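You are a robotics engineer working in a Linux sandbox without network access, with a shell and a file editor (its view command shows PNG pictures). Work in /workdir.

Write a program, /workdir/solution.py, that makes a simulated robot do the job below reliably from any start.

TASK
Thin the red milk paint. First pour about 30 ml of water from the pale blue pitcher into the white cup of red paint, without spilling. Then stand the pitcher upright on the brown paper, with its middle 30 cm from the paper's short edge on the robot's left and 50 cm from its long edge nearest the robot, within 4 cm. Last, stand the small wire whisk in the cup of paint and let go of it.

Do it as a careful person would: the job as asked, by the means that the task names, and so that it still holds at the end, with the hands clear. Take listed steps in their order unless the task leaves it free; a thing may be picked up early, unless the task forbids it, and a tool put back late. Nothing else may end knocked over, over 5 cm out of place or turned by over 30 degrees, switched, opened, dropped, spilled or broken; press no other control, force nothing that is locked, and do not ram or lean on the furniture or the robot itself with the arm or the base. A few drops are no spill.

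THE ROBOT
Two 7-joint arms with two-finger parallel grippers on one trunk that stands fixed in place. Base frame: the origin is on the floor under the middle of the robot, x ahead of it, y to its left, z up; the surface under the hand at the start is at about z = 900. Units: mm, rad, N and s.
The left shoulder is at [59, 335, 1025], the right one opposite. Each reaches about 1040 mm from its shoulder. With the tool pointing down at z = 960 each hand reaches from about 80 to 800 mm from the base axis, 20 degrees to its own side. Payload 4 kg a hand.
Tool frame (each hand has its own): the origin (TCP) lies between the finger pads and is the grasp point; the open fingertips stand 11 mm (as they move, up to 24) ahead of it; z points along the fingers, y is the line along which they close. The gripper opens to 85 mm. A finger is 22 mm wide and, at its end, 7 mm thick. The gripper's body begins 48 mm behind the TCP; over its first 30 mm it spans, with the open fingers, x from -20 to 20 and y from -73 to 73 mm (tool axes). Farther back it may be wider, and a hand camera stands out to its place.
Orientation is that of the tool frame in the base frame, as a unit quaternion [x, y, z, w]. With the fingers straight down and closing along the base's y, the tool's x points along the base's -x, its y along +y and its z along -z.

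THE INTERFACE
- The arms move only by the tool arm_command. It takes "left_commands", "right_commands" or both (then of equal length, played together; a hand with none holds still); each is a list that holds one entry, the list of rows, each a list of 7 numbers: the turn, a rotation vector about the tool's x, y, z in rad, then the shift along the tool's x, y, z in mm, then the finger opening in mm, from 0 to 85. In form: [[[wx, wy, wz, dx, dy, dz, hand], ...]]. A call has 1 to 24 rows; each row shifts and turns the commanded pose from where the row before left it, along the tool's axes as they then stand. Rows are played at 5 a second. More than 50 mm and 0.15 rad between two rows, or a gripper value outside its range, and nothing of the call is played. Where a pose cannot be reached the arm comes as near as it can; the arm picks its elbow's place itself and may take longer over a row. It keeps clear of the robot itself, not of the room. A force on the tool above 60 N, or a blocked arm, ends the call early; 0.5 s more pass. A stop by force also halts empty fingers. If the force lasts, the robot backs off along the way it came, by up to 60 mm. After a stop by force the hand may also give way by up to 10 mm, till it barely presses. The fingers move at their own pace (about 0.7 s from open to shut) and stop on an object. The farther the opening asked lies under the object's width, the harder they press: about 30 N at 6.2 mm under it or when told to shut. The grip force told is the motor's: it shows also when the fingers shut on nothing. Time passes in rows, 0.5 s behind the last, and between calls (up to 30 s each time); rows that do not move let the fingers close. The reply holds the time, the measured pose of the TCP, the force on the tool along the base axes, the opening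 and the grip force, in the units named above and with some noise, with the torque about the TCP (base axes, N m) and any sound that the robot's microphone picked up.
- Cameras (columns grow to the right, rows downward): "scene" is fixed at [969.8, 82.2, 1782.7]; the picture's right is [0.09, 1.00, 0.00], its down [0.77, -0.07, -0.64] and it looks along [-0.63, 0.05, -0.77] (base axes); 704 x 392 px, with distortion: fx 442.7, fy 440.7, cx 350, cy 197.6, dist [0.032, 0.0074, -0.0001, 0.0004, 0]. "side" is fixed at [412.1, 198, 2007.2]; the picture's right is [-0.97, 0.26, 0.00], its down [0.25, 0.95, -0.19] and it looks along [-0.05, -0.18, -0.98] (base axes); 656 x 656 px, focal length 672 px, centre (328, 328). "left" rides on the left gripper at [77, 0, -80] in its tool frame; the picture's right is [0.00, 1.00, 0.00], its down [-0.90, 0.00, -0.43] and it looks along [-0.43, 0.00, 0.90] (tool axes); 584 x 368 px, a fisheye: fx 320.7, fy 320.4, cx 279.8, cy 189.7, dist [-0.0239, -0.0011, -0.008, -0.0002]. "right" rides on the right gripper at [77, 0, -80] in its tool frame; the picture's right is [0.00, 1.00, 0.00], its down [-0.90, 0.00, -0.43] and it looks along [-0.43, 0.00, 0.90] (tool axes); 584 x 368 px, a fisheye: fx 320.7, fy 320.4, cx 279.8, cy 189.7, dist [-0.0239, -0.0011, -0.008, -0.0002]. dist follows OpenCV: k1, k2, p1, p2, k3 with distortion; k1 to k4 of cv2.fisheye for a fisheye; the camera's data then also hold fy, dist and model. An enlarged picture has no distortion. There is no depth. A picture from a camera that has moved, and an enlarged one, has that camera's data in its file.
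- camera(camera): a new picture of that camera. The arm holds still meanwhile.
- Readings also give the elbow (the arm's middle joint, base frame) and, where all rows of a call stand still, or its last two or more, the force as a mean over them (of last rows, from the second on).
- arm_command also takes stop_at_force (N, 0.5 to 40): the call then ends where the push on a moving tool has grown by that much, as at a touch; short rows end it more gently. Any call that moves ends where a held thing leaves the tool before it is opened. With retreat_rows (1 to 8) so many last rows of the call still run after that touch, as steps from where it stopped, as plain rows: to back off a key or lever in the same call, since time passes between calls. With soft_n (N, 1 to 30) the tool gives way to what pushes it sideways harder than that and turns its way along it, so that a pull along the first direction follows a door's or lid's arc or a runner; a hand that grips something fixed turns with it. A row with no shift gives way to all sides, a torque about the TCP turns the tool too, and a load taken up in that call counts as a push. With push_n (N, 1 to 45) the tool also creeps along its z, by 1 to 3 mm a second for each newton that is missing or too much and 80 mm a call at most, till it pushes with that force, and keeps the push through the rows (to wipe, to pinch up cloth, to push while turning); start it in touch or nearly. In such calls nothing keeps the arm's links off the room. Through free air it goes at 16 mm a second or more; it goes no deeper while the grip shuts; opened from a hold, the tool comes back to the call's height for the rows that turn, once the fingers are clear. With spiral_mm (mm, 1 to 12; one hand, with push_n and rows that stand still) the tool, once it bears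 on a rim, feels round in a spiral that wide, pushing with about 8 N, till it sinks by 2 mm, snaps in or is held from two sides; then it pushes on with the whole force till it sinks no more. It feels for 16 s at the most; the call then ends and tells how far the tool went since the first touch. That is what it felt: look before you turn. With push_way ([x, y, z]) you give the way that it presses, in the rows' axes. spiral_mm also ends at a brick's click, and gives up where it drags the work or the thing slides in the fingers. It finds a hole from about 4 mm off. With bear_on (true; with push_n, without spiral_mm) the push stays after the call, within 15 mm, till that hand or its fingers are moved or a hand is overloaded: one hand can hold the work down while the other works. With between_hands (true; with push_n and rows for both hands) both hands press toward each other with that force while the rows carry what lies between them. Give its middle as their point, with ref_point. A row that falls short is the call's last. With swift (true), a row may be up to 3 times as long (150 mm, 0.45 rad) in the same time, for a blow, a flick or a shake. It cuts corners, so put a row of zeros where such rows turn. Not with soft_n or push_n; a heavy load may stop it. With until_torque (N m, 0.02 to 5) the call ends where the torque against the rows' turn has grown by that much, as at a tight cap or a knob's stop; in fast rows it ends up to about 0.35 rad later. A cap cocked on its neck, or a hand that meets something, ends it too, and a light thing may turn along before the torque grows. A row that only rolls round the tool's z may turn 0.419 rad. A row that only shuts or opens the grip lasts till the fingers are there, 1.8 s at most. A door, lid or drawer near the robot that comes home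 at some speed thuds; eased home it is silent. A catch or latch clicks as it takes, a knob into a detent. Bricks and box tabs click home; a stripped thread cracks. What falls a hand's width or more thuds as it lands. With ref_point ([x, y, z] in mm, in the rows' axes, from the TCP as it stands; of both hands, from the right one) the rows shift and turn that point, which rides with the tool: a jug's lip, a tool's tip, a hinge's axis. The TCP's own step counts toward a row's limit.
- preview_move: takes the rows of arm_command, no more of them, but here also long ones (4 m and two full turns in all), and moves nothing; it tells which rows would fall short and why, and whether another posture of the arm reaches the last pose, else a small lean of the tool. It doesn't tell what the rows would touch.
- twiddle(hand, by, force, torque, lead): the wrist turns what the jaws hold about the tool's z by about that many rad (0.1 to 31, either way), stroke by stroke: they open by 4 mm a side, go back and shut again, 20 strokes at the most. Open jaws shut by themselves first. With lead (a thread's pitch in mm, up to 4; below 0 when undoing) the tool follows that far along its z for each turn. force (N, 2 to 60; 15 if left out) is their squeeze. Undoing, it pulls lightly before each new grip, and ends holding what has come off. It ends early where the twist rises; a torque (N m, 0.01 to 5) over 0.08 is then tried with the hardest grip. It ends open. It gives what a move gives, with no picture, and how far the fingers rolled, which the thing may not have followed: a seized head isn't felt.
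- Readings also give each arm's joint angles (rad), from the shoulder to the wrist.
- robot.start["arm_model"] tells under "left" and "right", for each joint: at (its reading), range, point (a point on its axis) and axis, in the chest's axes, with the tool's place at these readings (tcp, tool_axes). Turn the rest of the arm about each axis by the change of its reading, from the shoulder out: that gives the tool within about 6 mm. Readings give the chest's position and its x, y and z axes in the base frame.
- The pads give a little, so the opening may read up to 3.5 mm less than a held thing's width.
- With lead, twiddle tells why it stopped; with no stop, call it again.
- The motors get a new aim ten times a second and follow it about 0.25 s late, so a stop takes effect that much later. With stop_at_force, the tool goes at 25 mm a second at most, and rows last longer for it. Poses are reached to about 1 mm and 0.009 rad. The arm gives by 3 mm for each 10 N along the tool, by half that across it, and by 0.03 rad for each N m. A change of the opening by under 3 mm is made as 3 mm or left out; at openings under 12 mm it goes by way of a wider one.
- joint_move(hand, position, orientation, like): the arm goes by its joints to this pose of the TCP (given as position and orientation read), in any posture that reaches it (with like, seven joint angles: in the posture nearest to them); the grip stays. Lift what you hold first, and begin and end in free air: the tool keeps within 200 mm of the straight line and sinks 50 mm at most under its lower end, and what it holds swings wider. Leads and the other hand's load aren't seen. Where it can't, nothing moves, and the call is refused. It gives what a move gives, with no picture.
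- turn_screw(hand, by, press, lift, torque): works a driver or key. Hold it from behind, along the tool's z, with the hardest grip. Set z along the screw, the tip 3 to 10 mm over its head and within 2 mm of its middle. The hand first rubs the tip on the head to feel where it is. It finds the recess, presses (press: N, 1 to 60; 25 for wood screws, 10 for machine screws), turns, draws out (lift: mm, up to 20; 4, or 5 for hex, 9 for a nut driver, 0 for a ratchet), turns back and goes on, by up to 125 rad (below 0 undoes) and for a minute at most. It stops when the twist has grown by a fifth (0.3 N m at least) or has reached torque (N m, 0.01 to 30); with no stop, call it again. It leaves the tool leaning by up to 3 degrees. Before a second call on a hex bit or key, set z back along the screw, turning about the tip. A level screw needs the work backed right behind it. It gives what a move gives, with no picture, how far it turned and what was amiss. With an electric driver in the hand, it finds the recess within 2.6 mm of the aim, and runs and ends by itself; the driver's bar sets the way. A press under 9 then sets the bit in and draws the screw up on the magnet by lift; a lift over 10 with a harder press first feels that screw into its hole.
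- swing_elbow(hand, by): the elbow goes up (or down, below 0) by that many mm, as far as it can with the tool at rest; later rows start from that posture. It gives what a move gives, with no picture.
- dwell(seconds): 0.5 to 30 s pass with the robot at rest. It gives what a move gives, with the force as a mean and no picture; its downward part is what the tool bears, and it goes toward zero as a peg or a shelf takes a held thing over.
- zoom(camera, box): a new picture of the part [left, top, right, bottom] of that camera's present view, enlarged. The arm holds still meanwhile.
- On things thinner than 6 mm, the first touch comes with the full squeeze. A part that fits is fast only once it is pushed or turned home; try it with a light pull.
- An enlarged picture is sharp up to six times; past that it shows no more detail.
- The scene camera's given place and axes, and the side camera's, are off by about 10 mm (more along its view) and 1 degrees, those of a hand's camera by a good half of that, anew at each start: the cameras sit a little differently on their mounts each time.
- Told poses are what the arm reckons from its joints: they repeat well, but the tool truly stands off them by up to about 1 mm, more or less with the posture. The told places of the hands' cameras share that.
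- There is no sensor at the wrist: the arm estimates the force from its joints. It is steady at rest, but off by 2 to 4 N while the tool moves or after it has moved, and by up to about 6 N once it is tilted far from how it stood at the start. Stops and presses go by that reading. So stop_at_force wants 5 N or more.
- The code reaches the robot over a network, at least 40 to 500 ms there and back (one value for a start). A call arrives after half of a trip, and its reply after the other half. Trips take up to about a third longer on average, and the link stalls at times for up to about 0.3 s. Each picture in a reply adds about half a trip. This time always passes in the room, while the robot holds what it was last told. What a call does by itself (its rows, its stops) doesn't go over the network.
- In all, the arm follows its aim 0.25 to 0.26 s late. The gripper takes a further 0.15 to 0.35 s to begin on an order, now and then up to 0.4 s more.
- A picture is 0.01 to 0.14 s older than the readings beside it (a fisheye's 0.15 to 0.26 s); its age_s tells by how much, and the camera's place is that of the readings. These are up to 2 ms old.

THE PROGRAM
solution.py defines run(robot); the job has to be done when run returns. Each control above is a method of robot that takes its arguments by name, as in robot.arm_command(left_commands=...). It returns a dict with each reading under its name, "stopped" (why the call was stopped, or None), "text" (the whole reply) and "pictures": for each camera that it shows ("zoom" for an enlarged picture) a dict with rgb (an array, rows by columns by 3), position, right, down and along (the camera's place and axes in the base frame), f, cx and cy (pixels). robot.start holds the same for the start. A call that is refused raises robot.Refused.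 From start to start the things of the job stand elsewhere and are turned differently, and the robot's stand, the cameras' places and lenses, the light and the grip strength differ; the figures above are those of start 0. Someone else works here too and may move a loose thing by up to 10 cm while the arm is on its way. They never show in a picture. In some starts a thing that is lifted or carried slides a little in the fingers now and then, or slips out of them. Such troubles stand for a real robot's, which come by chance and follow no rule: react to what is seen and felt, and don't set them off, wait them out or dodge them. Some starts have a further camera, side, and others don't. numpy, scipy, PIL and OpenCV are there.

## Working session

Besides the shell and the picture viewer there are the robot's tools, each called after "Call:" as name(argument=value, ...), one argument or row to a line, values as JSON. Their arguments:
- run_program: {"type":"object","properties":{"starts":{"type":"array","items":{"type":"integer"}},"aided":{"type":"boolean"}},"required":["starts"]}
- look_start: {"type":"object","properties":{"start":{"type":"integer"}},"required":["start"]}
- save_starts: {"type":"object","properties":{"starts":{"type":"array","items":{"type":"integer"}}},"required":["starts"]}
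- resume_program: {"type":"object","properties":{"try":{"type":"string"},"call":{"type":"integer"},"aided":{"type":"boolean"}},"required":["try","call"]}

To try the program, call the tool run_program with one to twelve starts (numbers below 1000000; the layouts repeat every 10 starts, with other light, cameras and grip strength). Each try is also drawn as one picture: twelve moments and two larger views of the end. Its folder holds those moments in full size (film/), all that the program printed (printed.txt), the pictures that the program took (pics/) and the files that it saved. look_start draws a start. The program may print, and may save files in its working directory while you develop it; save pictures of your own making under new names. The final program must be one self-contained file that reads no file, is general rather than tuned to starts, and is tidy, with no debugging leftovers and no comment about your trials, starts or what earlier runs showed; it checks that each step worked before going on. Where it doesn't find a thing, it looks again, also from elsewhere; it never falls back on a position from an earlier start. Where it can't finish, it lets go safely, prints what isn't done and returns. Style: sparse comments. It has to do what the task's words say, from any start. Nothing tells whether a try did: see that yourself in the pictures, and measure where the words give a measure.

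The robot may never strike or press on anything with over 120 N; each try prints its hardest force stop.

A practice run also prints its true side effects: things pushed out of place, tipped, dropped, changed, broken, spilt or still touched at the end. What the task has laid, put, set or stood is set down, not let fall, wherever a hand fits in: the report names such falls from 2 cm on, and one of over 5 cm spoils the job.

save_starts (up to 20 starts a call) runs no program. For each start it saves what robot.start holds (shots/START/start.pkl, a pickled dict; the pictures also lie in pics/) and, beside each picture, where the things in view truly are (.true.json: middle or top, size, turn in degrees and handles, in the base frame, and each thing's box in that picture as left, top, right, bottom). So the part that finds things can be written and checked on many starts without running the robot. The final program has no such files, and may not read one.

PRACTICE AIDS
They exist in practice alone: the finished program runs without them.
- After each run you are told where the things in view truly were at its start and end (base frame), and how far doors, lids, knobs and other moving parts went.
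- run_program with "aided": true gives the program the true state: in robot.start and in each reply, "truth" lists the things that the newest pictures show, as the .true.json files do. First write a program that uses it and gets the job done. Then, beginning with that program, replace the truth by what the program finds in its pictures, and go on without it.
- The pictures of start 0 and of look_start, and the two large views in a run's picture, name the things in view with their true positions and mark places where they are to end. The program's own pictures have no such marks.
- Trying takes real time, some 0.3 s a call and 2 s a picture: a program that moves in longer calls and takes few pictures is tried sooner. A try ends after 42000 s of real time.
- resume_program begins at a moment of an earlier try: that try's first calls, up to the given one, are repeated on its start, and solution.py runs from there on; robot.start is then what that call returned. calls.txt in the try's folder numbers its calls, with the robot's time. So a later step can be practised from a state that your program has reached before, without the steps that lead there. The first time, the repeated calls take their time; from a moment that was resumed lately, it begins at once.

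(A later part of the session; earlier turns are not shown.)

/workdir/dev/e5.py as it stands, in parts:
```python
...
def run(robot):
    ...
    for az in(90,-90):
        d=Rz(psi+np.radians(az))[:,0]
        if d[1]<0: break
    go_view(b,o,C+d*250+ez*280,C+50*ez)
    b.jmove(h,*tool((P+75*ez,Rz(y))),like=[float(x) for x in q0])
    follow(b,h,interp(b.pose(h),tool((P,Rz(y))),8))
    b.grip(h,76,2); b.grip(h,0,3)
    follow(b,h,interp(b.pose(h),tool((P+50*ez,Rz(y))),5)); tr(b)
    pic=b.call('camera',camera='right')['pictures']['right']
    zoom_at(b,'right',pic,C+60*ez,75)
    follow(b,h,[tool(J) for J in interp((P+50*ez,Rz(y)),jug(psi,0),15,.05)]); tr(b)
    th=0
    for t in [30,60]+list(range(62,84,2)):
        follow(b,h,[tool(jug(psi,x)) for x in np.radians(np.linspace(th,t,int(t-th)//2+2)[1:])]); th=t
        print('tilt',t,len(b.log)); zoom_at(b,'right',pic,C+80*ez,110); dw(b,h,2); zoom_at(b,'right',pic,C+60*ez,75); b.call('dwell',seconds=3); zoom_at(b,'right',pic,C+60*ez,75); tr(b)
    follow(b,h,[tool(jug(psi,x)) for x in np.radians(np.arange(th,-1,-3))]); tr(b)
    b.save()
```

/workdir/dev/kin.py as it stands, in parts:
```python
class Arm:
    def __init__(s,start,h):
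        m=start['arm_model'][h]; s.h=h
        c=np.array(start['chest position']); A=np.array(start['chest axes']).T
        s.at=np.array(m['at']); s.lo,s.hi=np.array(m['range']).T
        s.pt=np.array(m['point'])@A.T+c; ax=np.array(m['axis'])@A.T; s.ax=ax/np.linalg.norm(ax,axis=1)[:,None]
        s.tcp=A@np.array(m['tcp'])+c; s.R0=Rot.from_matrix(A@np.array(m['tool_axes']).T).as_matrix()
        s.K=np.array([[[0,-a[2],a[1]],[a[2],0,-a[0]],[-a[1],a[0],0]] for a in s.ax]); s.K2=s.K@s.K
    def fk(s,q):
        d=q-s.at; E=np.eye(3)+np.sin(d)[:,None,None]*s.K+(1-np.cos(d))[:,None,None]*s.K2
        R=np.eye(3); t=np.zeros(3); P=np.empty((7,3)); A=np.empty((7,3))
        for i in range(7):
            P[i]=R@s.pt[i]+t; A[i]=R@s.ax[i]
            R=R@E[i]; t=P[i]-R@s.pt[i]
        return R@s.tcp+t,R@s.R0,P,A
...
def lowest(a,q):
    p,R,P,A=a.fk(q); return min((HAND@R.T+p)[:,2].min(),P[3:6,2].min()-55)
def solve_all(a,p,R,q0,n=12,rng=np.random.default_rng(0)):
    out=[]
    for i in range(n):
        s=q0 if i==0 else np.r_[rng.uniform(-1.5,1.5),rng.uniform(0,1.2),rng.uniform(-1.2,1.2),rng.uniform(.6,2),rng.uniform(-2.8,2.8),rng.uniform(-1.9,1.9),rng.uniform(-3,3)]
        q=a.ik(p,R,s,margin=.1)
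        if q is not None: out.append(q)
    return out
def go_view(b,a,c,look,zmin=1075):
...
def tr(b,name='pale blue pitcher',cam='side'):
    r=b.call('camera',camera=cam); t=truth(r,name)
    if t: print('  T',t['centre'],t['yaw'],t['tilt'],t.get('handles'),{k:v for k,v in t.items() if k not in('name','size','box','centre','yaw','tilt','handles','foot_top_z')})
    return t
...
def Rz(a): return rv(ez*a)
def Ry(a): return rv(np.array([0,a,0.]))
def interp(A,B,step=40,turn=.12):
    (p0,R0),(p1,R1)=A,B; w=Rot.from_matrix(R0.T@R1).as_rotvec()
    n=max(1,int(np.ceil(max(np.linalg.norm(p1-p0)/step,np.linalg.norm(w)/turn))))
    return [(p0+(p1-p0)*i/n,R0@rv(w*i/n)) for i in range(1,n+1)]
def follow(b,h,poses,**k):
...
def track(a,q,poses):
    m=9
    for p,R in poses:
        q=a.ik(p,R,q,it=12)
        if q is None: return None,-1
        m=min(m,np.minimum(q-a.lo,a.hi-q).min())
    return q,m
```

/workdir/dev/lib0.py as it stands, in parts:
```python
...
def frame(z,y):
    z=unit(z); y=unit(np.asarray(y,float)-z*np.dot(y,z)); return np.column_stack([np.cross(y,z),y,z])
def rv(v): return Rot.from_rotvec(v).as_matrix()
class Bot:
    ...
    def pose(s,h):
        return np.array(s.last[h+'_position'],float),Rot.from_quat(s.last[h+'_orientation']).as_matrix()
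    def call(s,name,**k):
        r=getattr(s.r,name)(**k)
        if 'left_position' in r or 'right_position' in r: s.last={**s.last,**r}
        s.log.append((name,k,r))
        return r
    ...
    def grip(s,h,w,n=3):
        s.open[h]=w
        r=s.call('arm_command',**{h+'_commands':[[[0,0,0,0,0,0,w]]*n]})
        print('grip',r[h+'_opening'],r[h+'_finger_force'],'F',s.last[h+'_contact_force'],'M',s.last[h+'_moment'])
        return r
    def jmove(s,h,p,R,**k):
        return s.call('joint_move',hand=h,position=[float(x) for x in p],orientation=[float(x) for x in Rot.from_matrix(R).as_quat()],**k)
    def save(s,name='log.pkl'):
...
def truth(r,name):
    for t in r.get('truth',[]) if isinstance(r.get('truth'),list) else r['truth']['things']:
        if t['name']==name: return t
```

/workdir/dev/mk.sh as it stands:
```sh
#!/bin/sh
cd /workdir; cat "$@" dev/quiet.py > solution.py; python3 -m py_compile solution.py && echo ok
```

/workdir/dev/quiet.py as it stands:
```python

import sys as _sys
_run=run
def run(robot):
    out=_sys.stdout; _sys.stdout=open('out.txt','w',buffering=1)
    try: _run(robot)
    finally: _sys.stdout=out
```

```bash
cd /workdir; cat > dev/e7.py <<'E'
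def run(robot):
    b=Bot(robot); h='left'; a=Arm(robot.start,h)
    go_view(b,Arm(robot.start,'right'),np.array([300,-400,1300.]),np.array([500,-100,900.]))
    def rel(tag):
        t=truth(b.call('camera',camera='left'),'pale blue pitcher'); p,R=b.pose(h)
        c=R.T@(np.array(t['centre'])-p); 
        zt=np.degrees(np.arccos(-R[2,2]))
        print('  ',tag,'open',b.last[h+'_opening'],b.last[h+'_finger_force'],'centre in tool',np.round(c),'tilt',t['tilt'],'tool-tilt',round(zt-t['tilt']),'t',b.last['time'])
    for lean,gx,gz in ((15,-53,116),(22,-53,116),(30,-52,118),(22,-54,110)):
        pit=tr(b,cam='left') or tr(b); P=np.array(pit['centre']); P[2]=900; y=np.radians(pit['yaw'])
        print('=== lean',lean,gx,gz); f=np.radians(lean); g=np.array([gx,0,gz]); best=None
        for sgn in(1,-1):
            Rg=frame([-np.sin(f),0,-np.cos(f)],[sgn,0,0]); tool=lambda J,Rg=Rg:(J[0]+J[1]@g,J[1]@Rg)
            G=tool((P,Rz(y))); pre=(G[0]-85*G[1][:,2],G[1])
            jug=lambda t,tool=tool:(tool((P,Rz(y)))[0]+ez*min(75,20+t*1.5),Rz(y)@Ry(np.radians(t))@tool((P,np.eye(3)))[1])
            for q0 in solve_all(a,*pre,np.array(b.last[h+'_joint angles']),16):
                q,m=track(a,q0,interp(pre,G)+[jug(t) for t in range(0,56,8)])
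                qq=np.array(b.last[h+'_joint angles'])
                if q is not None and min(lowest(a,qq+(q0-qq)*t) for t in np.linspace(0,1,12))>1058:
                    m-=.03*np.linalg.norm(q0-qq)
                    if best is None or m>best[0]: best=(m,q0,G,pre,jug)
        if not best: print('none'); continue
        m,q0,G,pre,jug=best
        b.jmove(h,*pre,like=[float(x) for x in q0]); r=follow(b,h,interp(pre,G,6)); print('   F',r['left_contact_force']); rel('in')
        b.grip(h,72,2); b.grip(h,0,3); rel('shut')
        follow(b,h,interp(b.pose(h),jug(0),4)); rel('lift')
        for t0,t1 in((0,28),(28,40),(40,52),(52,0)):
            follow(b,h,[jug(t) for t in np.linspace(t0,t1,abs(t1-t0)//2+1)[1:]]); rel(t1)
        follow(b,h,interp(b.pose(h),G,4)); b.grip(h,85,4); follow(b,h,interp(G,pre,10))
E
dev/mk.sh dev/lib0.py dev/kin.py dev/e7.py
```

```text
ok
```

Call:
run_program(
  starts=[8,4],
  aided=true,
)

```text
start 8: the program ran to its end; ended at 6 s after 5 calls; force stops 0; side effects: none; picture: runs/012_start8/film.png
truly, at the start (base frame, mm): pale blue pitcher middle [647.0, 269.0, 978.0], turned -70.0 degrees; paint cup middle [291.0, -153.0, 938.0], turned 99.0 degrees; papered table top top [540.0, -300.0, 900.0], turned -90.0 degrees; mini whisk middle [316.0, 1.0, 912.0], turned -6.0 degrees; white mixing cup middle [280.0, 595.0, 938.0], turned -90.0 degrees; bottle cap middle [326.0, 323.0, 1030.0], turned -28.0 degrees; kitchen scale tare button middle [238.0, 729.0, 919.0], slid to -0.0 (shut 0.0, open 2.0); two-inch paint brush middle [405.0, 57.0, 907.0], turned 4.0 degrees; powder spoon middle [475.0, 700.0, 909.0], turned -87.0 degrees; bonding agent bottle middle [326.0, 323.0, 967.0], turned -28.0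 degrees; kitchen scale middle [320.0, 790.0, 909.0], turned -86.0 degrees; yellow mixing cup middle [580.0, 600.0, 938.0], turned -90.0 degrees; kraft paper sheet middle [534.0, -316.0, 900.0], its own corners [[172.0, 411.0, 900.0], [165.0, -1039.0, 900.0], [887.0, -1044.0, 900.0], [888.0, 435.0, 900.0]], 100% lying open
truly, at the end (base frame, mm): pale blue pitcher middle [647.0, 269.0, 978.0], turned -70.0 degrees; paint cup middle [291.0, -153.0, 938.0], turned 99.0 degrees; papered table top top [540.0, -300.0, 900.0], turned -90.0 degrees; mini whisk middle [316.0, 1.0, 912.0], turned -6.0 degrees; white mixing cup middle [280.0, 595.0, 938.0], turned -90.0 degrees; bottle cap middle [326.0, 323.0, 1030.0], turned -28.0 degrees; kitchen scale tare button middle [238.0, 729.0, 919.0], slid to -0.0 (shut 0.0, open 2.0); half-painted board middle [504.0, -425.0, 910.0], turned -21.0 degrees; powder spoon middle [475.0, 700.0, 909.0], turned -87.0 degrees; bonding agent bottle middle [326.0, 323.0, 967.0], turned -28.0 degrees; kraft paper sheet middle [534.0, -316.0, 900.0], its own corners [[172.0, 411.0, 900.0], [165.0, -1039.0, 900.0], [887.0, -1044.0, 900.0], [888.0, 435.0, 900.0]], 100% lying open; kitchen scale middle [320.0, 790.0, 909.0], turned -86.0 degrees; yellow mixing cup middle [580.0, 600.0, 938.0], turned -90.0 degrees; wax lump middle [339.0, -697.0, 906.0], turned -90.0 degrees
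truly, parts that move: kitchen scale tare button slides from 0 (shut) to 2 (open) mm: -0 at the start, -0 to -0 on the way, -0 at the end

start 4: the program ran to its end; ended at 73 s after 45 calls; force stops 0; side effects: none; picture: runs/012_start4/film.png
truly, at the start (base frame, mm): pale blue pitcher middle [568.0, 288.0, 978.0], turned 160.0 degrees; paint cup middle [498.0, -144.0, 938.0], turned 154.0 degrees; papered table top top [540.0, -300.0, 900.0], turned -90.0 degrees; mini whisk middle [316.0, 1.0, 912.0], turned -6.0 degrees; white mixing cup middle [280.0, 595.0, 938.0], turned -90.0 degrees; bottle cap middle [326.0, 323.0, 1030.0], turned -28.0 degrees; kitchen scale tare button middle [238.0, 729.0, 919.0], slid to -0.0 (shut 0.0, open 2.0); powder spoon middle [475.0, 700.0, 909.0], turned -87.0 degrees; kitchen scale middle [320.0, 790.0, 909.0], turned -86.0 degrees; bonding agent bottle middle [326.0, 323.0, 967.0], turned -28.0 degrees; two-inch paint brush middle [405.0, 57.0, 907.0], turned 4.0 degrees; yellow mixing cup middle [580.0, 600.0, 938.0], turned -90.0 degrees; kraft paper sheet middle [534.0, -316.0, 900.0], its own corners [[172.0, 411.0, 900.0], [165.0, -1039.0, 900.0], [887.0, -1044.0, 900.0], [888.0, 435.0, 900.0]], 100% lying open; half-painted board middle [504.0, -425.0, 910.0], turned -21.0 degrees; used measuring scoop middle [356.0, 231.0, 918.0], turned -90.0 degrees; mixer switch middle [424.0, 922.0, 933.0], slid to 0.0 (shut 0.0, open 12.0)
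truly, at the end (base frame, mm): pale blue pitcher middle [567.0, 288.0, 978.0], turned 159.0 degrees; paint cup middle [498.0, -144.0, 938.0], turned 154.0 degrees; papered table top top [540.0, -300.0, 900.0], turned -90.0 degrees; mini whisk middle [316.0, 1.0, 912.0], turned -6.0 degrees; bottle cap middle [326.0, 323.0, 1030.0], turned -28.0 degrees; used measuring scoop middle [356.0, 231.0, 918.0], turned -90.0 degrees; bonding agent bottle middle [326.0, 323.0, 967.0], turned -28.0 degrees; two-inch paint brush middle [405.0, 57.0, 907.0], turned 4.0 degrees; half-painted board middle [504.0, -425.0, 910.0], turned -21.0 degrees; yellow mixing cup middle [580.0, 600.0, 938.0], turned -90.0 degrees; kraft paper sheet middle [534.0, -316.0, 900.0], its own corners [[172.0, 411.0, 900.0], [165.0, -1039.0, 900.0], [887.0, -1044.0, 900.0], [888.0, 435.0, 900.0]], 100% lying open; jar lid middle [760.0, 620.0, 999.0], turned -70.0 degrees; blue paint jar middle [760.0, 620.0, 951.0], turned -70.0 degrees; powder spoon middle [475.0, 700.0, 909.0], turned -87.0 degrees; wax lump middle [339.0, -697.0, 906.0], turned -90.0 degrees
truly, parts that move: kitchen scale tare button slides from 0 (shut) to 2 (open) mm: -0 at the start, -0 to -0 on the way, -0 at the end; mixer switch slides from 0 (shut) to 12 (open) mm: 0 at the start, 0 to 0 on the way, 0 at the end
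```

```bash
cd /workdir; for d in $(ls -d runs/* | tail -2); do grep -v "^grip\|^view" $d/out.txt | cut -c1-150; done
```

```text
  T [568.0, 288.0, 978.0] 160.0 0 [[646.0, 259.0, 1000.0]] {}
=== lean 15 -53 116
   F [-0.1, 0.1, 1.4]
   in open 85.2 0.0 centre in tool [  0. -61.  23.] tilt 0 tool-tilt 15 t 11.5
   shut open 58.8 41.4 centre in tool [ -0. -65.  23.] tilt 0 tool-tilt 15 t 14.9
   lift open 58.8 40.7 centre in tool [ -0. -66.  24.] tilt 0 tool-tilt 15 t 17.1
   28 open 58.8 41.0 centre in tool [ -0. -65.  23.] tilt 27 tool-tilt 15 t 21.0
   40 open 58.8 41.0 centre in tool [ -1. -66.  24.] tilt 40 tool-tilt 15 t 23.0
   52 open 58.8 41.3 centre in tool [ -0. -66.  23.] tilt 52 tool-tilt 15 t 25.4
   0 open 58.8 41.2 centre in tool [ -1. -65.  26.] tilt 1 tool-tilt 14 t 32.1
  T [565.0, 289.0, 978.0] 160.0 0 [[643.0, 260.0, 1000.0]] {}
=== lean 22 -53 116
   F [0.2, -0.4, 0.9]
   in open 85.2 0.1 centre in tool [  1. -63.  15.] tilt 0 tool-tilt 22 t 44.7
   shut open 61.5 41.1 centre in tool [  0. -67.  15.] tilt 0 tool-tilt 22 t 48.2
   lift open 58.8 40.0 centre in tool [ -0. -65.  22.] tilt 8 tool-tilt 15 t 50.6
   28 open 58.8 41.1 centre in tool [ -0. -66.  22.] tilt 34 tool-tilt 15 t 54.2
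   40 open 58.8 39.8 centre in tool [ -0. -66.  23.] tilt 47 tool-tilt 15 t 56.6
   52 open 58.8 40.2 centre in tool [ -0. -64.  23.] tilt 59 tool-tilt 15 t 58.6
   0 open 58.8 39.8 centre in tool [ -0. -65.  23.] tilt 7 tool-tilt 15 t 65.3
  T [567.0, 288.0, 978.0] 159.0 0 [[644.0, 258.0, 1000.0]] {}
=== lean 30 -52 118
none
  T [567.0, 288.0, 978.0] 159.0 0 [[644.0, 258.0, 1000.0]] {}
=== lean 22 -54 110
none
  T [647.0, 269.0, 978.0] -70.0 0 [[619.0, 347.0, 1000.0]] {}
=== lean 15 -53 116
none
  T [647.0, 269.0, 978.0] -70.0 0 [[619.0, 347.0, 1000.0]] {}
=== lean 22 -53 116
none
  T [647.0, 269.0, 978.0] -70.0 0 [[619.0, 347.0, 1000.0]] {}
=== lean 30 -52 118
none
  T [647.0, 269.0, 978.0] -70.0 0 [[619.0, 347.0, 1000.0]] {}
=== lean 22 -54 110
none
```

```bash
cd /workdir; cat > dev/t4.py <<'E'
exec(open('dev/lib0.py').read()); exec(open('dev/kin.py').read())
np.set_printoptions(precision=2,suppress=True)
for run,s,h in(('007_start5',5,'left'),('005_start0',0,'right'),('002_start5',5,'left')):
    st=pickle.load(open(f'shots/{s}/start.pkl','rb')); a=Arm(st,h)
    log=pickle.load(open(f'runs/{run}/log.pkl','rb')); prev=st
    for n,k,r in log:
        if h+'_position' not in r: continue
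        if n=='arm_command' and h+'_commands' in k:
            q0=np.array(prev[h+'_joint angles']); q1=np.array(r[h+'_joint angles'])
            if np.abs(q1-q0).max()>.15:
                A=a.fk(q0)[:2]; poses=[]
                for row in k[h+'_commands'][0]:
                    A=(A[0]+A[1]@row[3:6],A[1]@rv(row[:3])); poses.append(A)
                q,m=track(a,q0,poses); print(q0,'->',q1,'pred-real',None if q is None else q-q1)
        prev=r
E
python3 dev/t4.py
```

```text
[ 0.11  0.54 -0.5   1.05  0.25  1.61  2.86] -> [ 0.1   0.56 -0.47  1.26  0.25  1.38  2.85] pred-real [-0.01  0.   -0.02 -0.    0.02  0.   -0.02]
[ 0.11  0.54 -0.48  1.13  0.24  1.53  2.86] -> [ 0.55  0.74 -0.22  0.72  0.15  1.69  1.51] pred-real [ 0.    0.    0.02 -0.01 -0.01  0.01  0.01]
[ 0.55  0.74 -0.22  0.72  0.15  1.69  1.51] -> [ 0.81  0.92 -0.03  0.33  0.03  1.9   0.19] pred-real [ 0.   -0.02  0.01  0.03 -0.01 -0.02 -0.  ]
[ 0.83  0.92 -0.03  0.33  0.02  1.89  0.12] -> [1.01 0.9  0.13 0.35 0.25 1.88 0.11] pred-real [ 0.    0.01  0.   -0.03  0.    0.02  0.  ]
[1.42 1.04 0.46 0.43 0.72 1.87 0.  ] -> [ 0.83  0.92 -0.03  0.34  0.03  1.89  0.12] pred-real [-0.01 -0.   -0.    0.   -0.01 -0.    0.  ]
[ 0.05  1.01 -0.67  0.64 -0.65  1.32  1.45] -> [-0.02  1.12 -0.7   0.91 -0.66  1.12  1.72] pred-real [ 0.    0.    0.01 -0.01 -0.01  0.01 -0.  ]
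[-0.01  1.12 -0.7   0.89 -0.64  1.13  1.69] -> [ 0.05  1.01 -0.69  0.65 -0.63  1.32  1.44] pred-real [-0.   -0.    0.    0.01 -0.01 -0.01  0.  ]
[-0.05  1.17 -0.88  0.75 -0.81  1.28  1.7 ] -> [-0.07  1.42 -0.87  0.84 -0.78  1.22  1.98] pred-real [ 0.01 -0.    0.01 -0.01 -0.    0.01 -0.  ]
[-0.07  1.41 -0.87  0.84 -0.76  1.22  1.96] -> [-0.05  1.18 -0.9   0.74 -0.79  1.27  1.68] pred-real [-0.   -0.    0.01  0.01 -0.01 -0.    0.01]
[-0.18  0.09  0.55  1.32 -0.04  1.74 -2.42] -> [ 0.46  0.35  0.68  0.8  -0.24  2.05 -3.06] pred-real None
```

```bash
cd /workdir; mkdir -p src; cat > src/a_base.py <<'E'
"""Thin the red paint: pour 30 ml from the pitcher, stand the pitcher on the paper, stand the whisk in the cup."""
import cv2
import numpy as np
from scipy import ndimage, optimize

UP = np.array([0.0, 0.0, 1.0])
TABLE = 900.0
HANDS = ("left", "right")
rad = np.radians


class Trouble(Exception):
    """A step could not be done."""


# ---------------------------------------------------------------- geometry (poses are 4 x 4, also stacked)

def unit(v):
    v = np.asarray(v, float)
    return v / (np.linalg.norm(v, axis=-1, keepdims=True) + 1e-12)


def norm(v):
    return np.linalg.norm(v, axis=-1)


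def wrap(angle):
    return (angle + np.pi) % (2 * np.pi) - np.pi


def heading(angle):
    angle = np.asarray(angle, float)
    return np.stack([np.cos(angle), np.sin(angle), 0 * angle], -1)


def skew(v):
    x, y, z = np.moveaxis(v, -1, 0)
    o = 0 * x
    return np.stack([o, -z, y, z, o, -x, -y, x, o], -1).reshape(v.shape[:-1] + (3, 3))


def rotation(w):
    w = np.asarray(w, float)
    angle, k = norm(w)[..., None, None], skew(unit(w))
    return np.eye(3) + np.sin(angle) * k + (1 - np.cos(angle)) * k @ k


def rotvec(R):
    v = np.stack([R[..., 2, 1] - R[..., 1, 2], R[..., 0, 2] - R[..., 2, 0], R[..., 1, 0] - R[..., 0, 1]], -1)
    return unit(v) * np.arctan2(norm(v), np.trace(R, axis1=-2, axis2=-1) - 1)[..., None]


def about(axis, angle):
    return rotation(np.multiply.outer(angle, np.eye(3)["xyz".index(axis)]))


def pose(p=(0, 0, 0), R=np.eye(3)):
    p = np.asarray(p, float)
    T = np.zeros(np.broadcast_shapes(p.shape[:-1], R.shape[:-2]) + (4, 4))
    T[..., :3, :3], T[..., :3, 3], T[..., 3, 3] = R, p, 1
    return T


def place_of(T):
    return T[..., :3, 3]


def axes_of(T):
    return T[..., :3, :3]


def shifted(T, by):
    return pose(place_of(T) + by, axes_of(T))


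def carry(T, points):
    return points @ np.swapaxes(axes_of(T), -1, -2) + place_of(T)[..., None, :]


inv = np.linalg.inv


def turn_between(A, B):
    return rotvec(np.swapaxes(axes_of(A), -1, -2) @ axes_of(B))


def blend(A, B, steps):
    """Poses after A up to B, along a new first axis."""
    t = np.arange(1, steps + 1) / steps
    A, B = np.broadcast_arrays(A, B)
    return pose(place_of(A) + np.multiply.outer(t, place_of(B) - place_of(A)),
                axes_of(A) @ rotation(np.multiply.outer(t, turn_between(A, B))))


def quaternion(R):
    m = R + R.T - np.trace(R) * np.eye(3)
    v = np.array([R[2, 1] - R[1, 2], R[0, 2] - R[2, 0], R[1, 0] - R[0, 1]])
    return np.linalg.eigh(np.block([[m, v[:, None]], [v, np.trace(R)]]))[1][:, -1]


def from_quaternion(q):
    q = unit(q)
    k = skew(q[:3])
    return np.eye(3) + 2 * q[3] * k + 2 * k @ k


# ---------------------------------------------------------------- the arms

HAND_BALLS = np.array([[0, 42, 3, 14], [0, -42, 3, 14], [0, 52, -45, 24], [0, -52, -45, 24], [0, 0, -85, 42],
                       [0, 0, -140, 45], [77, 0, -90, 32], [58, 0, -175, 36]], float)
LINK_BALLS = [(1, 3, t, 50) for t in np.linspace(0, 1, 7)] + [(3, 5, t, 47) for t in np.linspace(0.2, 1, 5)] \
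    + [(5, 6, t, 46) for t in (0.35, 0.7)]
BALL_RADII = np.r_[[b[3] for b in LINK_BALLS], HAND_BALLS[:, 3]]
TRUNK_RADIUS = 45
CAMERA = pose([77, 0, -80], np.array([[0, 1, 0], unit([-0.9025, 0, -0.4308]), unit([-0.4308, 0, 0.9025])]).T)


class Arm:
    """Kinematics of one arm, for many postures at once."""

    def __init__(self, start, name):
        model = start["arm_model"][name]
        chest = pose(start["chest position"], np.array(start["chest axes"]).T)
        self.at = np.array(model["at"])
        self.low, self.high = np.array(model["range"]).T
        self.points = carry(chest, np.array(model["point"]))
        self.axes = unit(np.array(model["axis"]) @ axes_of(chest).T)
        self.cross = skew(self.axes)
        self.tool = chest @ pose(model["tcp"], from_quaternion(quaternion(np.array(model["tool_axes"]).T)))
        self.shoulder = self.points[1]
        self.rng = np.random.default_rng(0)

    def forward(self, q):
        d = (q - self.at)[..., None, None]
        turns = np.eye(3) + np.sin(d) * self.cross + (1 - np.cos(d)) * (self.cross @ self.cross)
        R, t = np.tile(np.eye(3), (len(q), 1, 1)), np.zeros((len(q), 3))
        points, axes = np.empty((2, len(q), 7, 3))
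        for i in range(7):
            points[:, i], axes[:, i] = R @ self.points[i] + t, R @ self.axes[i]
            R = R @ turns[:, i]
            t = points[:, i] - R @ self.points[i]
        return pose(t, R) @ self.tool, points, axes

    def solve(self, goal, q, rounds):
        """Least joint change from q to each goal; also tells which goals were reached."""
        for i in range(rounds + 1):
            T, points, axes = self.forward(q)
            miss = np.c_[(place_of(goal) - place_of(T)) / 300, rotvec(axes_of(goal) @ np.swapaxes(axes_of(T), 1, 2))]
            if i == rounds:
                return q, norm(miss) < 0.008
            miss *= np.minimum(1, 0.5 / (norm(miss) + 1e-9))[:, None]
            J = np.concatenate([np.cross(axes, place_of(T)[:, None] - points) / 300, axes], 2)
            step = J @ np.linalg.solve(np.swapaxes(J, 1, 2) @ J + 0.001 * np.eye(6), miss[..., None])
            q = np.clip(q + step[..., 0], self.low, self.high)

    def postures(self, goals, near, tries):
        """Different postures that reach the goals, with the index of each one's goal."""
        index = np.repeat(np.arange(len(goals)), tries)
        q = self.rng.uniform([-1.6, -0.3, -1.3, 0.5, -2.8, -1.9, -2.9], [2.2, 1.2, 1.3, 2, 2.8, 1.9, 2.9], (len(index), 7))
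        q[::tries] = near
        q, reached = self.solve(goals[index], q, 25)
        keep = reached & (self.slack(q) > 0.06)
        return q[keep], index[keep]

    def slack(self, q):
        return np.minimum(q - self.low, self.high - q).min(-1)

    def balls(self, q):
        T, points, _ = self.forward(q)
        links = np.stack([points[:, a] * (1 - t) + points[:, b] * t for a, b, t, _ in LINK_BALLS], 1)
        return np.concatenate([links, carry(T, HAND_BALLS[:, :3])], 1)

    def own_gap(self, balls):
        """Clearance from the trunk, from the arm's own foot and from its upper arm."""
        trunk = norm(balls[..., :2]) - BALL_RADII - TRUNK_RADIUS
        outer, radii = balls[:, 11:], BALL_RADII[11:]
        foot = np.linspace(self.shoulder - 200 * UP, self.shoulder, 4)
        inner = np.concatenate([np.broadcast_to(foot, (len(balls), 4, 3)), balls[:, 1:4]], 1)
        return np.minimum(trunk.min(1), (norm(outer[:, :, None] - inner[:, None]).min(2) - radii - 50).min(1))


def gap_between(balls, radii, others, other_radii):
    return (norm(balls[..., :, None, :] - others[..., None, :, :]) - radii[:, None] - other_radii).min((-1, -2))


# ---------------------------------------------------------------- the link to the robot

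class Body:
    def __init__(self, robot):
        self.robot = robot
        self.now = dict(robot.start)
        self.arms = {hand: Arm(robot.start, hand) for hand in HANDS}
        self.asked = {hand: min(85.0, self.now[hand + "_opening"]) for hand in HANDS}
        self.mount_error = {hand: np.zeros(6) for hand in HANDS}

    def call(self, name, **arguments):
        reply = getattr(self.robot, name)(**arguments)
        self.now.update(reply)
        return reply

    def tool(self, hand):
        return pose(self.now[hand + "_position"], from_quaternion(self.now[hand + "_orientation"]))

    def joints(self, hand):
        return np.array(self.now[hand + "_joint angles"])

    def balls(self, hand):
        return self.arms[hand].balls(self.joints(hand)[None])[0]

    def opening(self, hand):
        return self.now[hand + "_opening"]

    def force(self, hand):
        return np.array(self.now[hand + "_contact_force"])

    def wait(self, seconds):
        return self.call("dwell", seconds=seconds)

    def rows(self, hand, start, path):
        steps = inv(np.concatenate([start[None], path[:-1]])) @ path
        return np.c_[rotvec(axes_of(steps)), place_of(steps), np.full(len(path), self.asked[hand])].tolist()

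    def follow(self, hand, waypoints, step=35.0, turn=0.1, ease=False, **options):
        """Runs the tool through the waypoints; tells why it stopped early, or None."""
        path = paced(np.concatenate([self.tool(hand)[None], np.reshape(waypoints, (-1, 4, 4))]), step, turn, ease)
        for first in range(0, len(path), 24):
            part = path[first:first + 24]
            reply = self.call("arm_command", **{hand + "_commands": [self.rows(hand, self.tool(hand), part)]}, **options)
            if reply["stopped"]:
                return reply["stopped"]
            miss = inv(part[-1]) @ self.tool(hand)
            if norm(place_of(miss)) > 10 or norm(rotvec(axes_of(miss))) > 0.04:
                return "out of reach"
        return None

    def set_fingers(self, hand, opening):
        self.asked[hand] = float(opening)
        self.call("arm_command", **{hand + "_commands": [[[0, 0, 0, 0, 0, 0, float(opening)]] * 2]})

    def jump(self, hand, q):
        """Goes to a posture by the joints; tells whether it got there."""
        goal = self.arms[hand].forward(q[None])[0][0]
        try:
            reply = self.call("joint_move", hand=hand, position=place_of(goal).tolist(),
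                              orientation=quaternion(axes_of(goal)).tolist(), like=q.tolist())
        except self.robot.Refused:
            return False
        return not reply["stopped"] and norm(place_of(self.tool(hand)) - place_of(goal)) < 10

    def look(self, camera):
        return self.view(camera, self.call("camera", camera=camera)["pictures"][camera])

    def zoom(self, camera, box):
        return self.view(camera, self.call("zoom", camera=camera, box=[int(v) for v in box])["pictures"]["zoom"])

    def view(self, camera, picture):
        if camera not in HANDS:
            return View(picture, camera)
        return View(picture, camera, self.mount_error[camera], self.tool(camera), self.opening(camera))


def paced(waypoints, step, turn, ease):
    """Rows of even length along the waypoints, shorter at each call's ends if eased."""
    A, B = waypoints[:-1], waypoints[1:]
    turns = turn_between(A, B)
    lengths = np.maximum(norm(place_of(B) - place_of(A)) / step, norm(turns) / turn) + 1e-9
    marks = np.r_[0, np.cumsum(lengths)]
    count = int(np.ceil(marks[-1]))
    while True:
        k = np.arange(count)
        to_end = np.minimum(np.minimum(k % 24, 23 - k % 24), count - 1 - k)
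        weights = np.minimum(1, (to_end + 1) / 4) if ease else np.ones(count)
        if weights.sum() >= marks[-1]:
            break
        count += 1
    at = np.cumsum(weights) / weights.sum() * marks[-1]
    i = np.clip(np.searchsorted(marks, at) - 1, 0, len(A) - 1)
    t = ((at - marks[i]) / lengths[i])[:, None]
    return pose(place_of(A)[i] * (1 - t) + place_of(B)[i] * t, axes_of(A)[i] @ rotation(turns[i] * t))


def other(hand):
    return HANDS[1 - HANDS.index(hand)]

E
cat > src/b_view.py <<'E'

# ---------------------------------------------------------------- pictures

class View:
    """A picture with its camera; a hand camera's pose is corrected by its mount error."""

    def __init__(self, picture, camera, mount_error=np.zeros(6), tool=None, opening=0.0):
        self.rgb = np.ascontiguousarray(picture["rgb"]).astype(np.float32)
        self.camera, self.mount_error, self.tool, self.opening = camera, mount_error, tool, opening
        self.told = pose(picture["position"], np.array([picture[k] for k in ("right", "down", "along")], float).T)
        self.focal = np.array([picture["f"], picture.get("fy", picture["f"])], float)
        self.centre = np.array([picture["cx"], picture["cy"]], float) - 0.5
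        self.model, self.dist = picture.get("model"), picture.get("dist")
        self.size = np.array(self.rgb.shape[1::-1])
        self.cache = {}

    def pose(self, error=None):
        error = self.mount_error if error is None else error
        if self.tool is None:
            return self.told
        axes = axes_of(self.tool)
        return pose(place_of(self.told) + axes @ error[:3], rotation(axes @ error[3:]) @ axes_of(self.told))

    @property
    def eye(self):
        return place_of(self.pose())

    def project(self, points):
        T = self.pose()
        local = (points - place_of(T)) @ axes_of(T)
        xy, z = local[..., :2], local[..., 2:]
        if self.model == "fisheye":
            angle = np.minimum(np.arctan2(norm(xy)[..., None], z), 1.35)
            xy = unit(xy) * angle * np.polyval(np.r_[self.dist[::-1], 1], angle ** 2)
        else:
            xy = xy / np.maximum(z, 1e-3)
            if self.model == "radial":
                k1, k2, _, _, k3 = self.dist
                xy = xy * np.polyval([k3, k2, k1, 1], np.minimum(norm(xy)[..., None] ** 2, 2))
        return xy * self.focal + self.centre

    def rays(self, pixels):
        xy = (np.asarray(pixels, float) - self.centre) / self.focal
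        seen = norm(xy)[..., None]
        r = seen
        if self.model:
            terms = np.r_[self.dist[::-1], 1] if self.model == "fisheye" else [self.dist[4], self.dist[1], self.dist[0], 1]
            for _ in range(8):
                r = seen / np.polyval(terms, np.minimum(r ** 2, 2))
        angle = r if self.model == "fisheye" else np.arctan(r)
        return np.concatenate([unit(xy) * np.sin(angle), np.cos(angle)], -1) @ axes_of(self.pose()).T

    def on_plane(self, pixels, height):
        rays = self.rays(pixels)
        return self.eye + rays * (height - self.eye[2]) / np.minimum(rays[..., 2:], -1e-3)

    def sample(self, image, pixels, outside=0.0):
        flat = np.clip(pixels, -99, 9999).reshape(-1, 2).astype(np.float32)
        padded = np.resize(flat, (-(-len(flat) // 1024), 1024, 2))
        values = cv2.remap(image, padded, None, cv2.INTER_LINEAR, borderValue=(outside,) * 3)
        return values.reshape((-1,) + image.shape[2:])[:len(flat)].reshape(pixels.shape[:-1] + image.shape[2:])

    @property
    def free(self):
        """1 where the picture is not taken up by the hand's own fingers."""
        if "free" not in self.cache:
            mask = np.ones(self.rgb.shape[:2], np.float32)
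            mask[[0, -1]], mask[:, [0, -1]] = 0, 0
            half = self.opening / 2
            boxes = [(15, half - 4, half + 15, -25, 28), (22, half - 6, half + 38, -60, -15), (24, -5, half, -60, -36)]
            for x, y0, y1, z0, z1 in boxes if self.tool is not None else []:
                for side in (1, -1):
                    grid = np.meshgrid([-x, 0, x], side * np.linspace(y0, y1, 3), np.linspace(z0, z1, 3))
                    corners = self.project(carry(self.tool, np.stack(grid, -1).reshape(-1, 3)))
                    cv2.fillConvexPoly(mask, cv2.convexHull(np.clip(corners, -4000, 4000).astype(np.int32)), 0)
            self.cache["free"] = mask
        return self.cache["free"]

    def usable(self, pixels):
        return self.sample(self.free, pixels) > 0.99

    def box_round(self, points, margin=0.0):
        pixels = self.project(points)
        return np.r_[np.maximum(pixels.min(0) - margin, 0), np.minimum(pixels.max(0) + margin, self.size)]


def camera_poses(eye, target, rolls):
    """Tool poses that put the hand's camera at eye, looking at target."""
    along = unit(target - eye)
    right = unit(np.cross(along, [-1.0, 0, 0.3]))
    R = np.stack([right, np.cross(along, right), along], -1)
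    return pose(eye, R[..., None, :, :] @ about("z", np.asarray(rolls, float))).reshape(-1, 4, 4) @ inv(CAMERA)

E
cat > dev/e8.py <<'E'
import pickle
def go_look(body,hand,eye,target,rolls):
    arm=body.arms[hand]; q0=body.joints(hand)
    q,_=arm.postures(camera_poses(np.array(eye,float),np.array(target,float),rolls),q0,24)
    line=q0+np.multiply.outer(np.linspace(0,1,9)[1:],q-q0)
    balls=arm.balls(line.reshape(-1,7))
    gap=np.minimum(np.minimum(arm.own_gap(balls),gap_between(balls,BALL_RADII,body.balls(other(hand)),BALL_RADII)-20),(balls[:,5:,2]-BALL_RADII[5:]).min(1)-1090).reshape(8,-1).min(0)
    cost=norm(q-q0)-2*np.minimum(arm.slack(q),.4)
    for i in np.argsort(np.where(gap>0,cost,99))[:4]:
        if gap[i]>0 and body.jump(hand,q[i]): print(hand,eye,np.round(q[i],2),body.now['time']); return True
        print('refused',gap[i])
    return False
def run(robot):
    b=Body(robot); V=[]
    def keep(h,pic): V.append((h,pic,b.tool(h),b.opening(h)))
    for h in HANDS: keep(h,robot.start['pictures'][h])
    for h,eye,tg,roll in (('right',(330,-330,1340),(480,-280,900),0),('left',(380,230,1340),(560,230,900),0),('left',(470,60,1300),(450,290,900),-80),('left',(460,470,1310),(470,270,900),70),
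                          ('right',(420,-20,1300),(380,-200,900),70),('right',(430,-400,1310),(400,-150,900),-80)):
        if go_look(b,h,eye,tg,rad(roll+np.array([-15,0,15.]))): keep(h,b.call('camera',camera=h)['pictures'][h])
    T={t['name']:t for t in b.call('camera',camera='side' if 'side' in robot.start['pictures'] else 'scene')['truth']}
    T={**{t['name']:t for t in robot.start['truth']},**T}
    pickle.dump((V,T,{k:v for k,v in robot.start.items()}),open('survey.pkl','wb'))
E
dev/mk.sh src/a_base.py src/b_view.py dev/e8.py; cat > dev/mock.py <<'E'
import pickle,glob,json,numpy as np
class Mock:
    class Refused(Exception): pass
    def __init__(s,n):
        s.start=pickle.load(open(f'/workdir/shots/{n}/start.pkl','rb')); T={}
        for f in glob.glob(f'/workdir/shots/{n}/pics/*.true.json'):
            for t in json.load(open(f))['things']: T[t['name']]=t
        s.start['truth']=list(T.values()); s.T=T
    def camera(s,camera): return {'truth':s.start['truth'],'pictures':s.start['pictures']}
    def joint_move(s,hand,position,orientation,like): return {'stopped':None,hand+'_position':position,hand+'_orientation':orientation,hand+'_joint angles':like}
E
cd dev; python3 -c "
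from mock import *; import time
exec(open('../src/a_base.py').read()+open('../src/b_view.py').read()+open('e8.py').read())
for n in (0,2,3):
    t=time.time(); run(Mock(n)); print(time.time()-t)
"
```

```text
ok
0.07633233070373535
0.10738348960876465
0.07467532157897949
```

```bash
cd /workdir/dev; python3 -c "
from mock import *; import time
exec(open('../src/a_base.py').read()+open('../src/b_view.py').read()+open('e8.py').read())
np.set_printoptions(precision=3,suppress=True)
b=Body(Mock(0)); a=b.arms['left']; q=b.joints('left'); print(a.forward(q[None])[0],b.tool('left'))
G=camera_poses(np.array([380,230,1340.]),np.array([560,230,900.]),[0.]); print(G)
print(a.solve(G,q[None],25), a.postures(G,q,24)[0].shape)
"
```

```text
[[[  -1.      -0.001    0.     329.315]
  [  -0.001    1.       0.     553.439]
  [  -0.       0.      -1.    1220.901]
  [   0.       0.       0.       1.   ]]] [[  -1.     0.     0.   329.5]
 [   0.     1.     0.   553.1]
 [   0.     0.    -1.  1220.9]
 [   0.     0.     0.     1. ]]
[[[  -0.998    0.      -0.057  452.314]
  [   0.       1.       0.     230.   ]
  [   0.057    0.      -0.998 1255.741]
  [   0.       0.       0.       1.   ]]]
(array([[ 0.64 ,  0.389,  0.836,  0.759, -0.325,  2.042, -3.054]]), array([False])) (0, 7)
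```

```bash
cd /workdir; python3 - <<'E'
s=open('src/a_base.py').read()
s=s.replace("""            step = J @ np.linalg.solve(""","""            push = (J @ miss[..., None])[..., 0]
            J[((q <= self.low + margin) & (push < 0)) | ((q >= self.high - margin) & (push > 0))] = 0
            step = J @ np.linalg.solve(""")
s=s.replace("def solve(self, goal, q, rounds):","def solve(self, goal, q, rounds, margin=0.0):").replace("q + step[..., 0], self.low, self.high)","q + step[..., 0], self.low + margin, self.high - margin)")
s=s.replace("""q, reached = self.solve(goals[index], q, 25)
        keep = reached & (self.slack(q) > 0.06)
        return q[keep], index[keep]""","""q, reached = self.solve(goals[index], q, 25, 0.07)
        return q[reached], index[reached]""")
open('src/a_base.py','w').write(s)
E
cd dev; python3 -c "
from mock import *; import time
exec(open('../src/a_base.py').read()+open('../src/b_view.py').read()+open('e8.py').read())
b=Body(Mock(0)); rolls=np.arange(-180,180,30.)
print(rolls)
for h,eye,tg in (('left',(330,230,1340),(540,230,900)),('left',(400,230,1360),(450,230,900)),('left',(380,60,1300),(450,260,900)),('left',(420,450,1310),(470,270,900)),('left',(520,250,1280),(400,230,900)),('right',(330,-300,1340),(450,-200,900)),('right',(400,-60,1300),(380,-180,900)),('right',(480,-250,1280),(360,-150,900))):
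    q,i=b.arms[h].postures(camera_poses(np.array(eye,float),np.array(tg,float),rad(rolls)),b.joints(h),20); print(h,eye,np.bincount(i,minlength=12))
"
```

```text
[-180. -150. -120.  -90.  -60.  -30.    0.   30.   60.   90.  120.  150.]
left (330, 230, 1340) [13 12 16 16 16 14  0  0 17 14 13 17]
left (400, 230, 1360) [15 13 15 16  0  0  0  0  0  0 15 15]
left (380, 60, 1300) [19 16 18 14  0  0  0  0  0  0 18 14]
left (420, 450, 1310) [16 16 15 14 13  0  0  0  0 14 18 15]
left (520, 250, 1280) [13 15 13 13  0  0  0  0  0  0  9 15]
right (330, -300, 1340) [15 16 13 15  1  0  0 13 15 14 17 15]
right (400, -60, 1300) [16 14  5  0  0  0  0  0  0 17 18 13]
right (480, -250, 1280) [15 12 16  0  0  0  0  0  0 17 17 10]
```

```bash
cd /workdir; python3 - <<'E'
s=open('dev/e8.py').read()
i=s.index("    for h,eye,tg,roll in"); j=s.index("        if go_look")
s=s[:i]+"""    for h,eye,tg,roll in (('right',(400,-400,1310),(400,-200,900),-110),('left',(420,450,1310),(480,270,900),110),('left',(400,230,1360),(520,230,900),180),('left',(400,70,1300),(480,260,900),-110),('left',(300,400,1350),(450,400,900),180),
                          ('right',(370,-200,1360),(400,-160,900),180),('right',(400,-40,1300),(380,-170,900),110)):
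"""+s[j:]
open('dev/e8.py','w').write(s)
E
dev/mk.sh src/a_base.py src/b_view.py dev/e8.py; cd dev; python3 -c "
from mock import *; import time
exec(open('../src/a_base.py').read()+open('../src/b_view.py').read()+open('e8.py').read())
for n in (0,2):
    t=time.time(); run(Mock(n)); print(time.time()-t)
"
```

```text
ok
right (400, -400, 1310) [ 0.12 -0.1   0.15  1.38 -0.04  1.66 -1.12] 0.0
left (420, 450, 1310) [ 0.09 -0.01  0.22  1.31  0.    1.62 -1.3 ] 0.0
left (400, 230, 1360) [ 0.46 -0.27 -0.21  1.65  0.47  1.29 -0.98] 0.0
left (400, 70, 1300) [ 0.3  -0.   -0.38  1.38  0.24  1.49  0.55] 0.0
left (300, 400, 1350) [ 0.17 -0.68  0.4   1.85 -0.03  1.22  0.52] 0.0
right (370, -200, 1360) [ 0.38 -0.22 -0.32  1.48  0.28  1.52 -0.99] 0.0
right (400, -40, 1300) [ 0.35  0.08 -0.34  1.27  0.08  1.61  0.39] 0.0
0.18416786193847656
right (400, -400, 1310) [ 0.81 -0.15  0.69  1.4   0.07  1.66 -1.24] 0.0
left (420, 450, 1310) [ 0.12 -0.11  0.26  1.44 -0.02  1.49 -1.04] 0.0
left (400, 230, 1360) [ 0.39 -0.27 -0.25  1.65  0.44  1.28 -0.96] 0.0
left (400, 70, 1300) [ 0.29 -0.   -0.39  1.38  0.24  1.5   0.55] 0.0
left (300, 400, 1350) [ 0.15 -0.67  0.4   1.85 -0.04  1.22  0.54] 0.0
right (370, -200, 1360) [ 1.08 -0.22  0.14  1.49  0.45  1.59 -1.17] 0.0
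right (400, -40, 1300) [0.72 0.07 0.07 1.28 0.04 1.61 0.42] 0.0
0.17986655235290527
```

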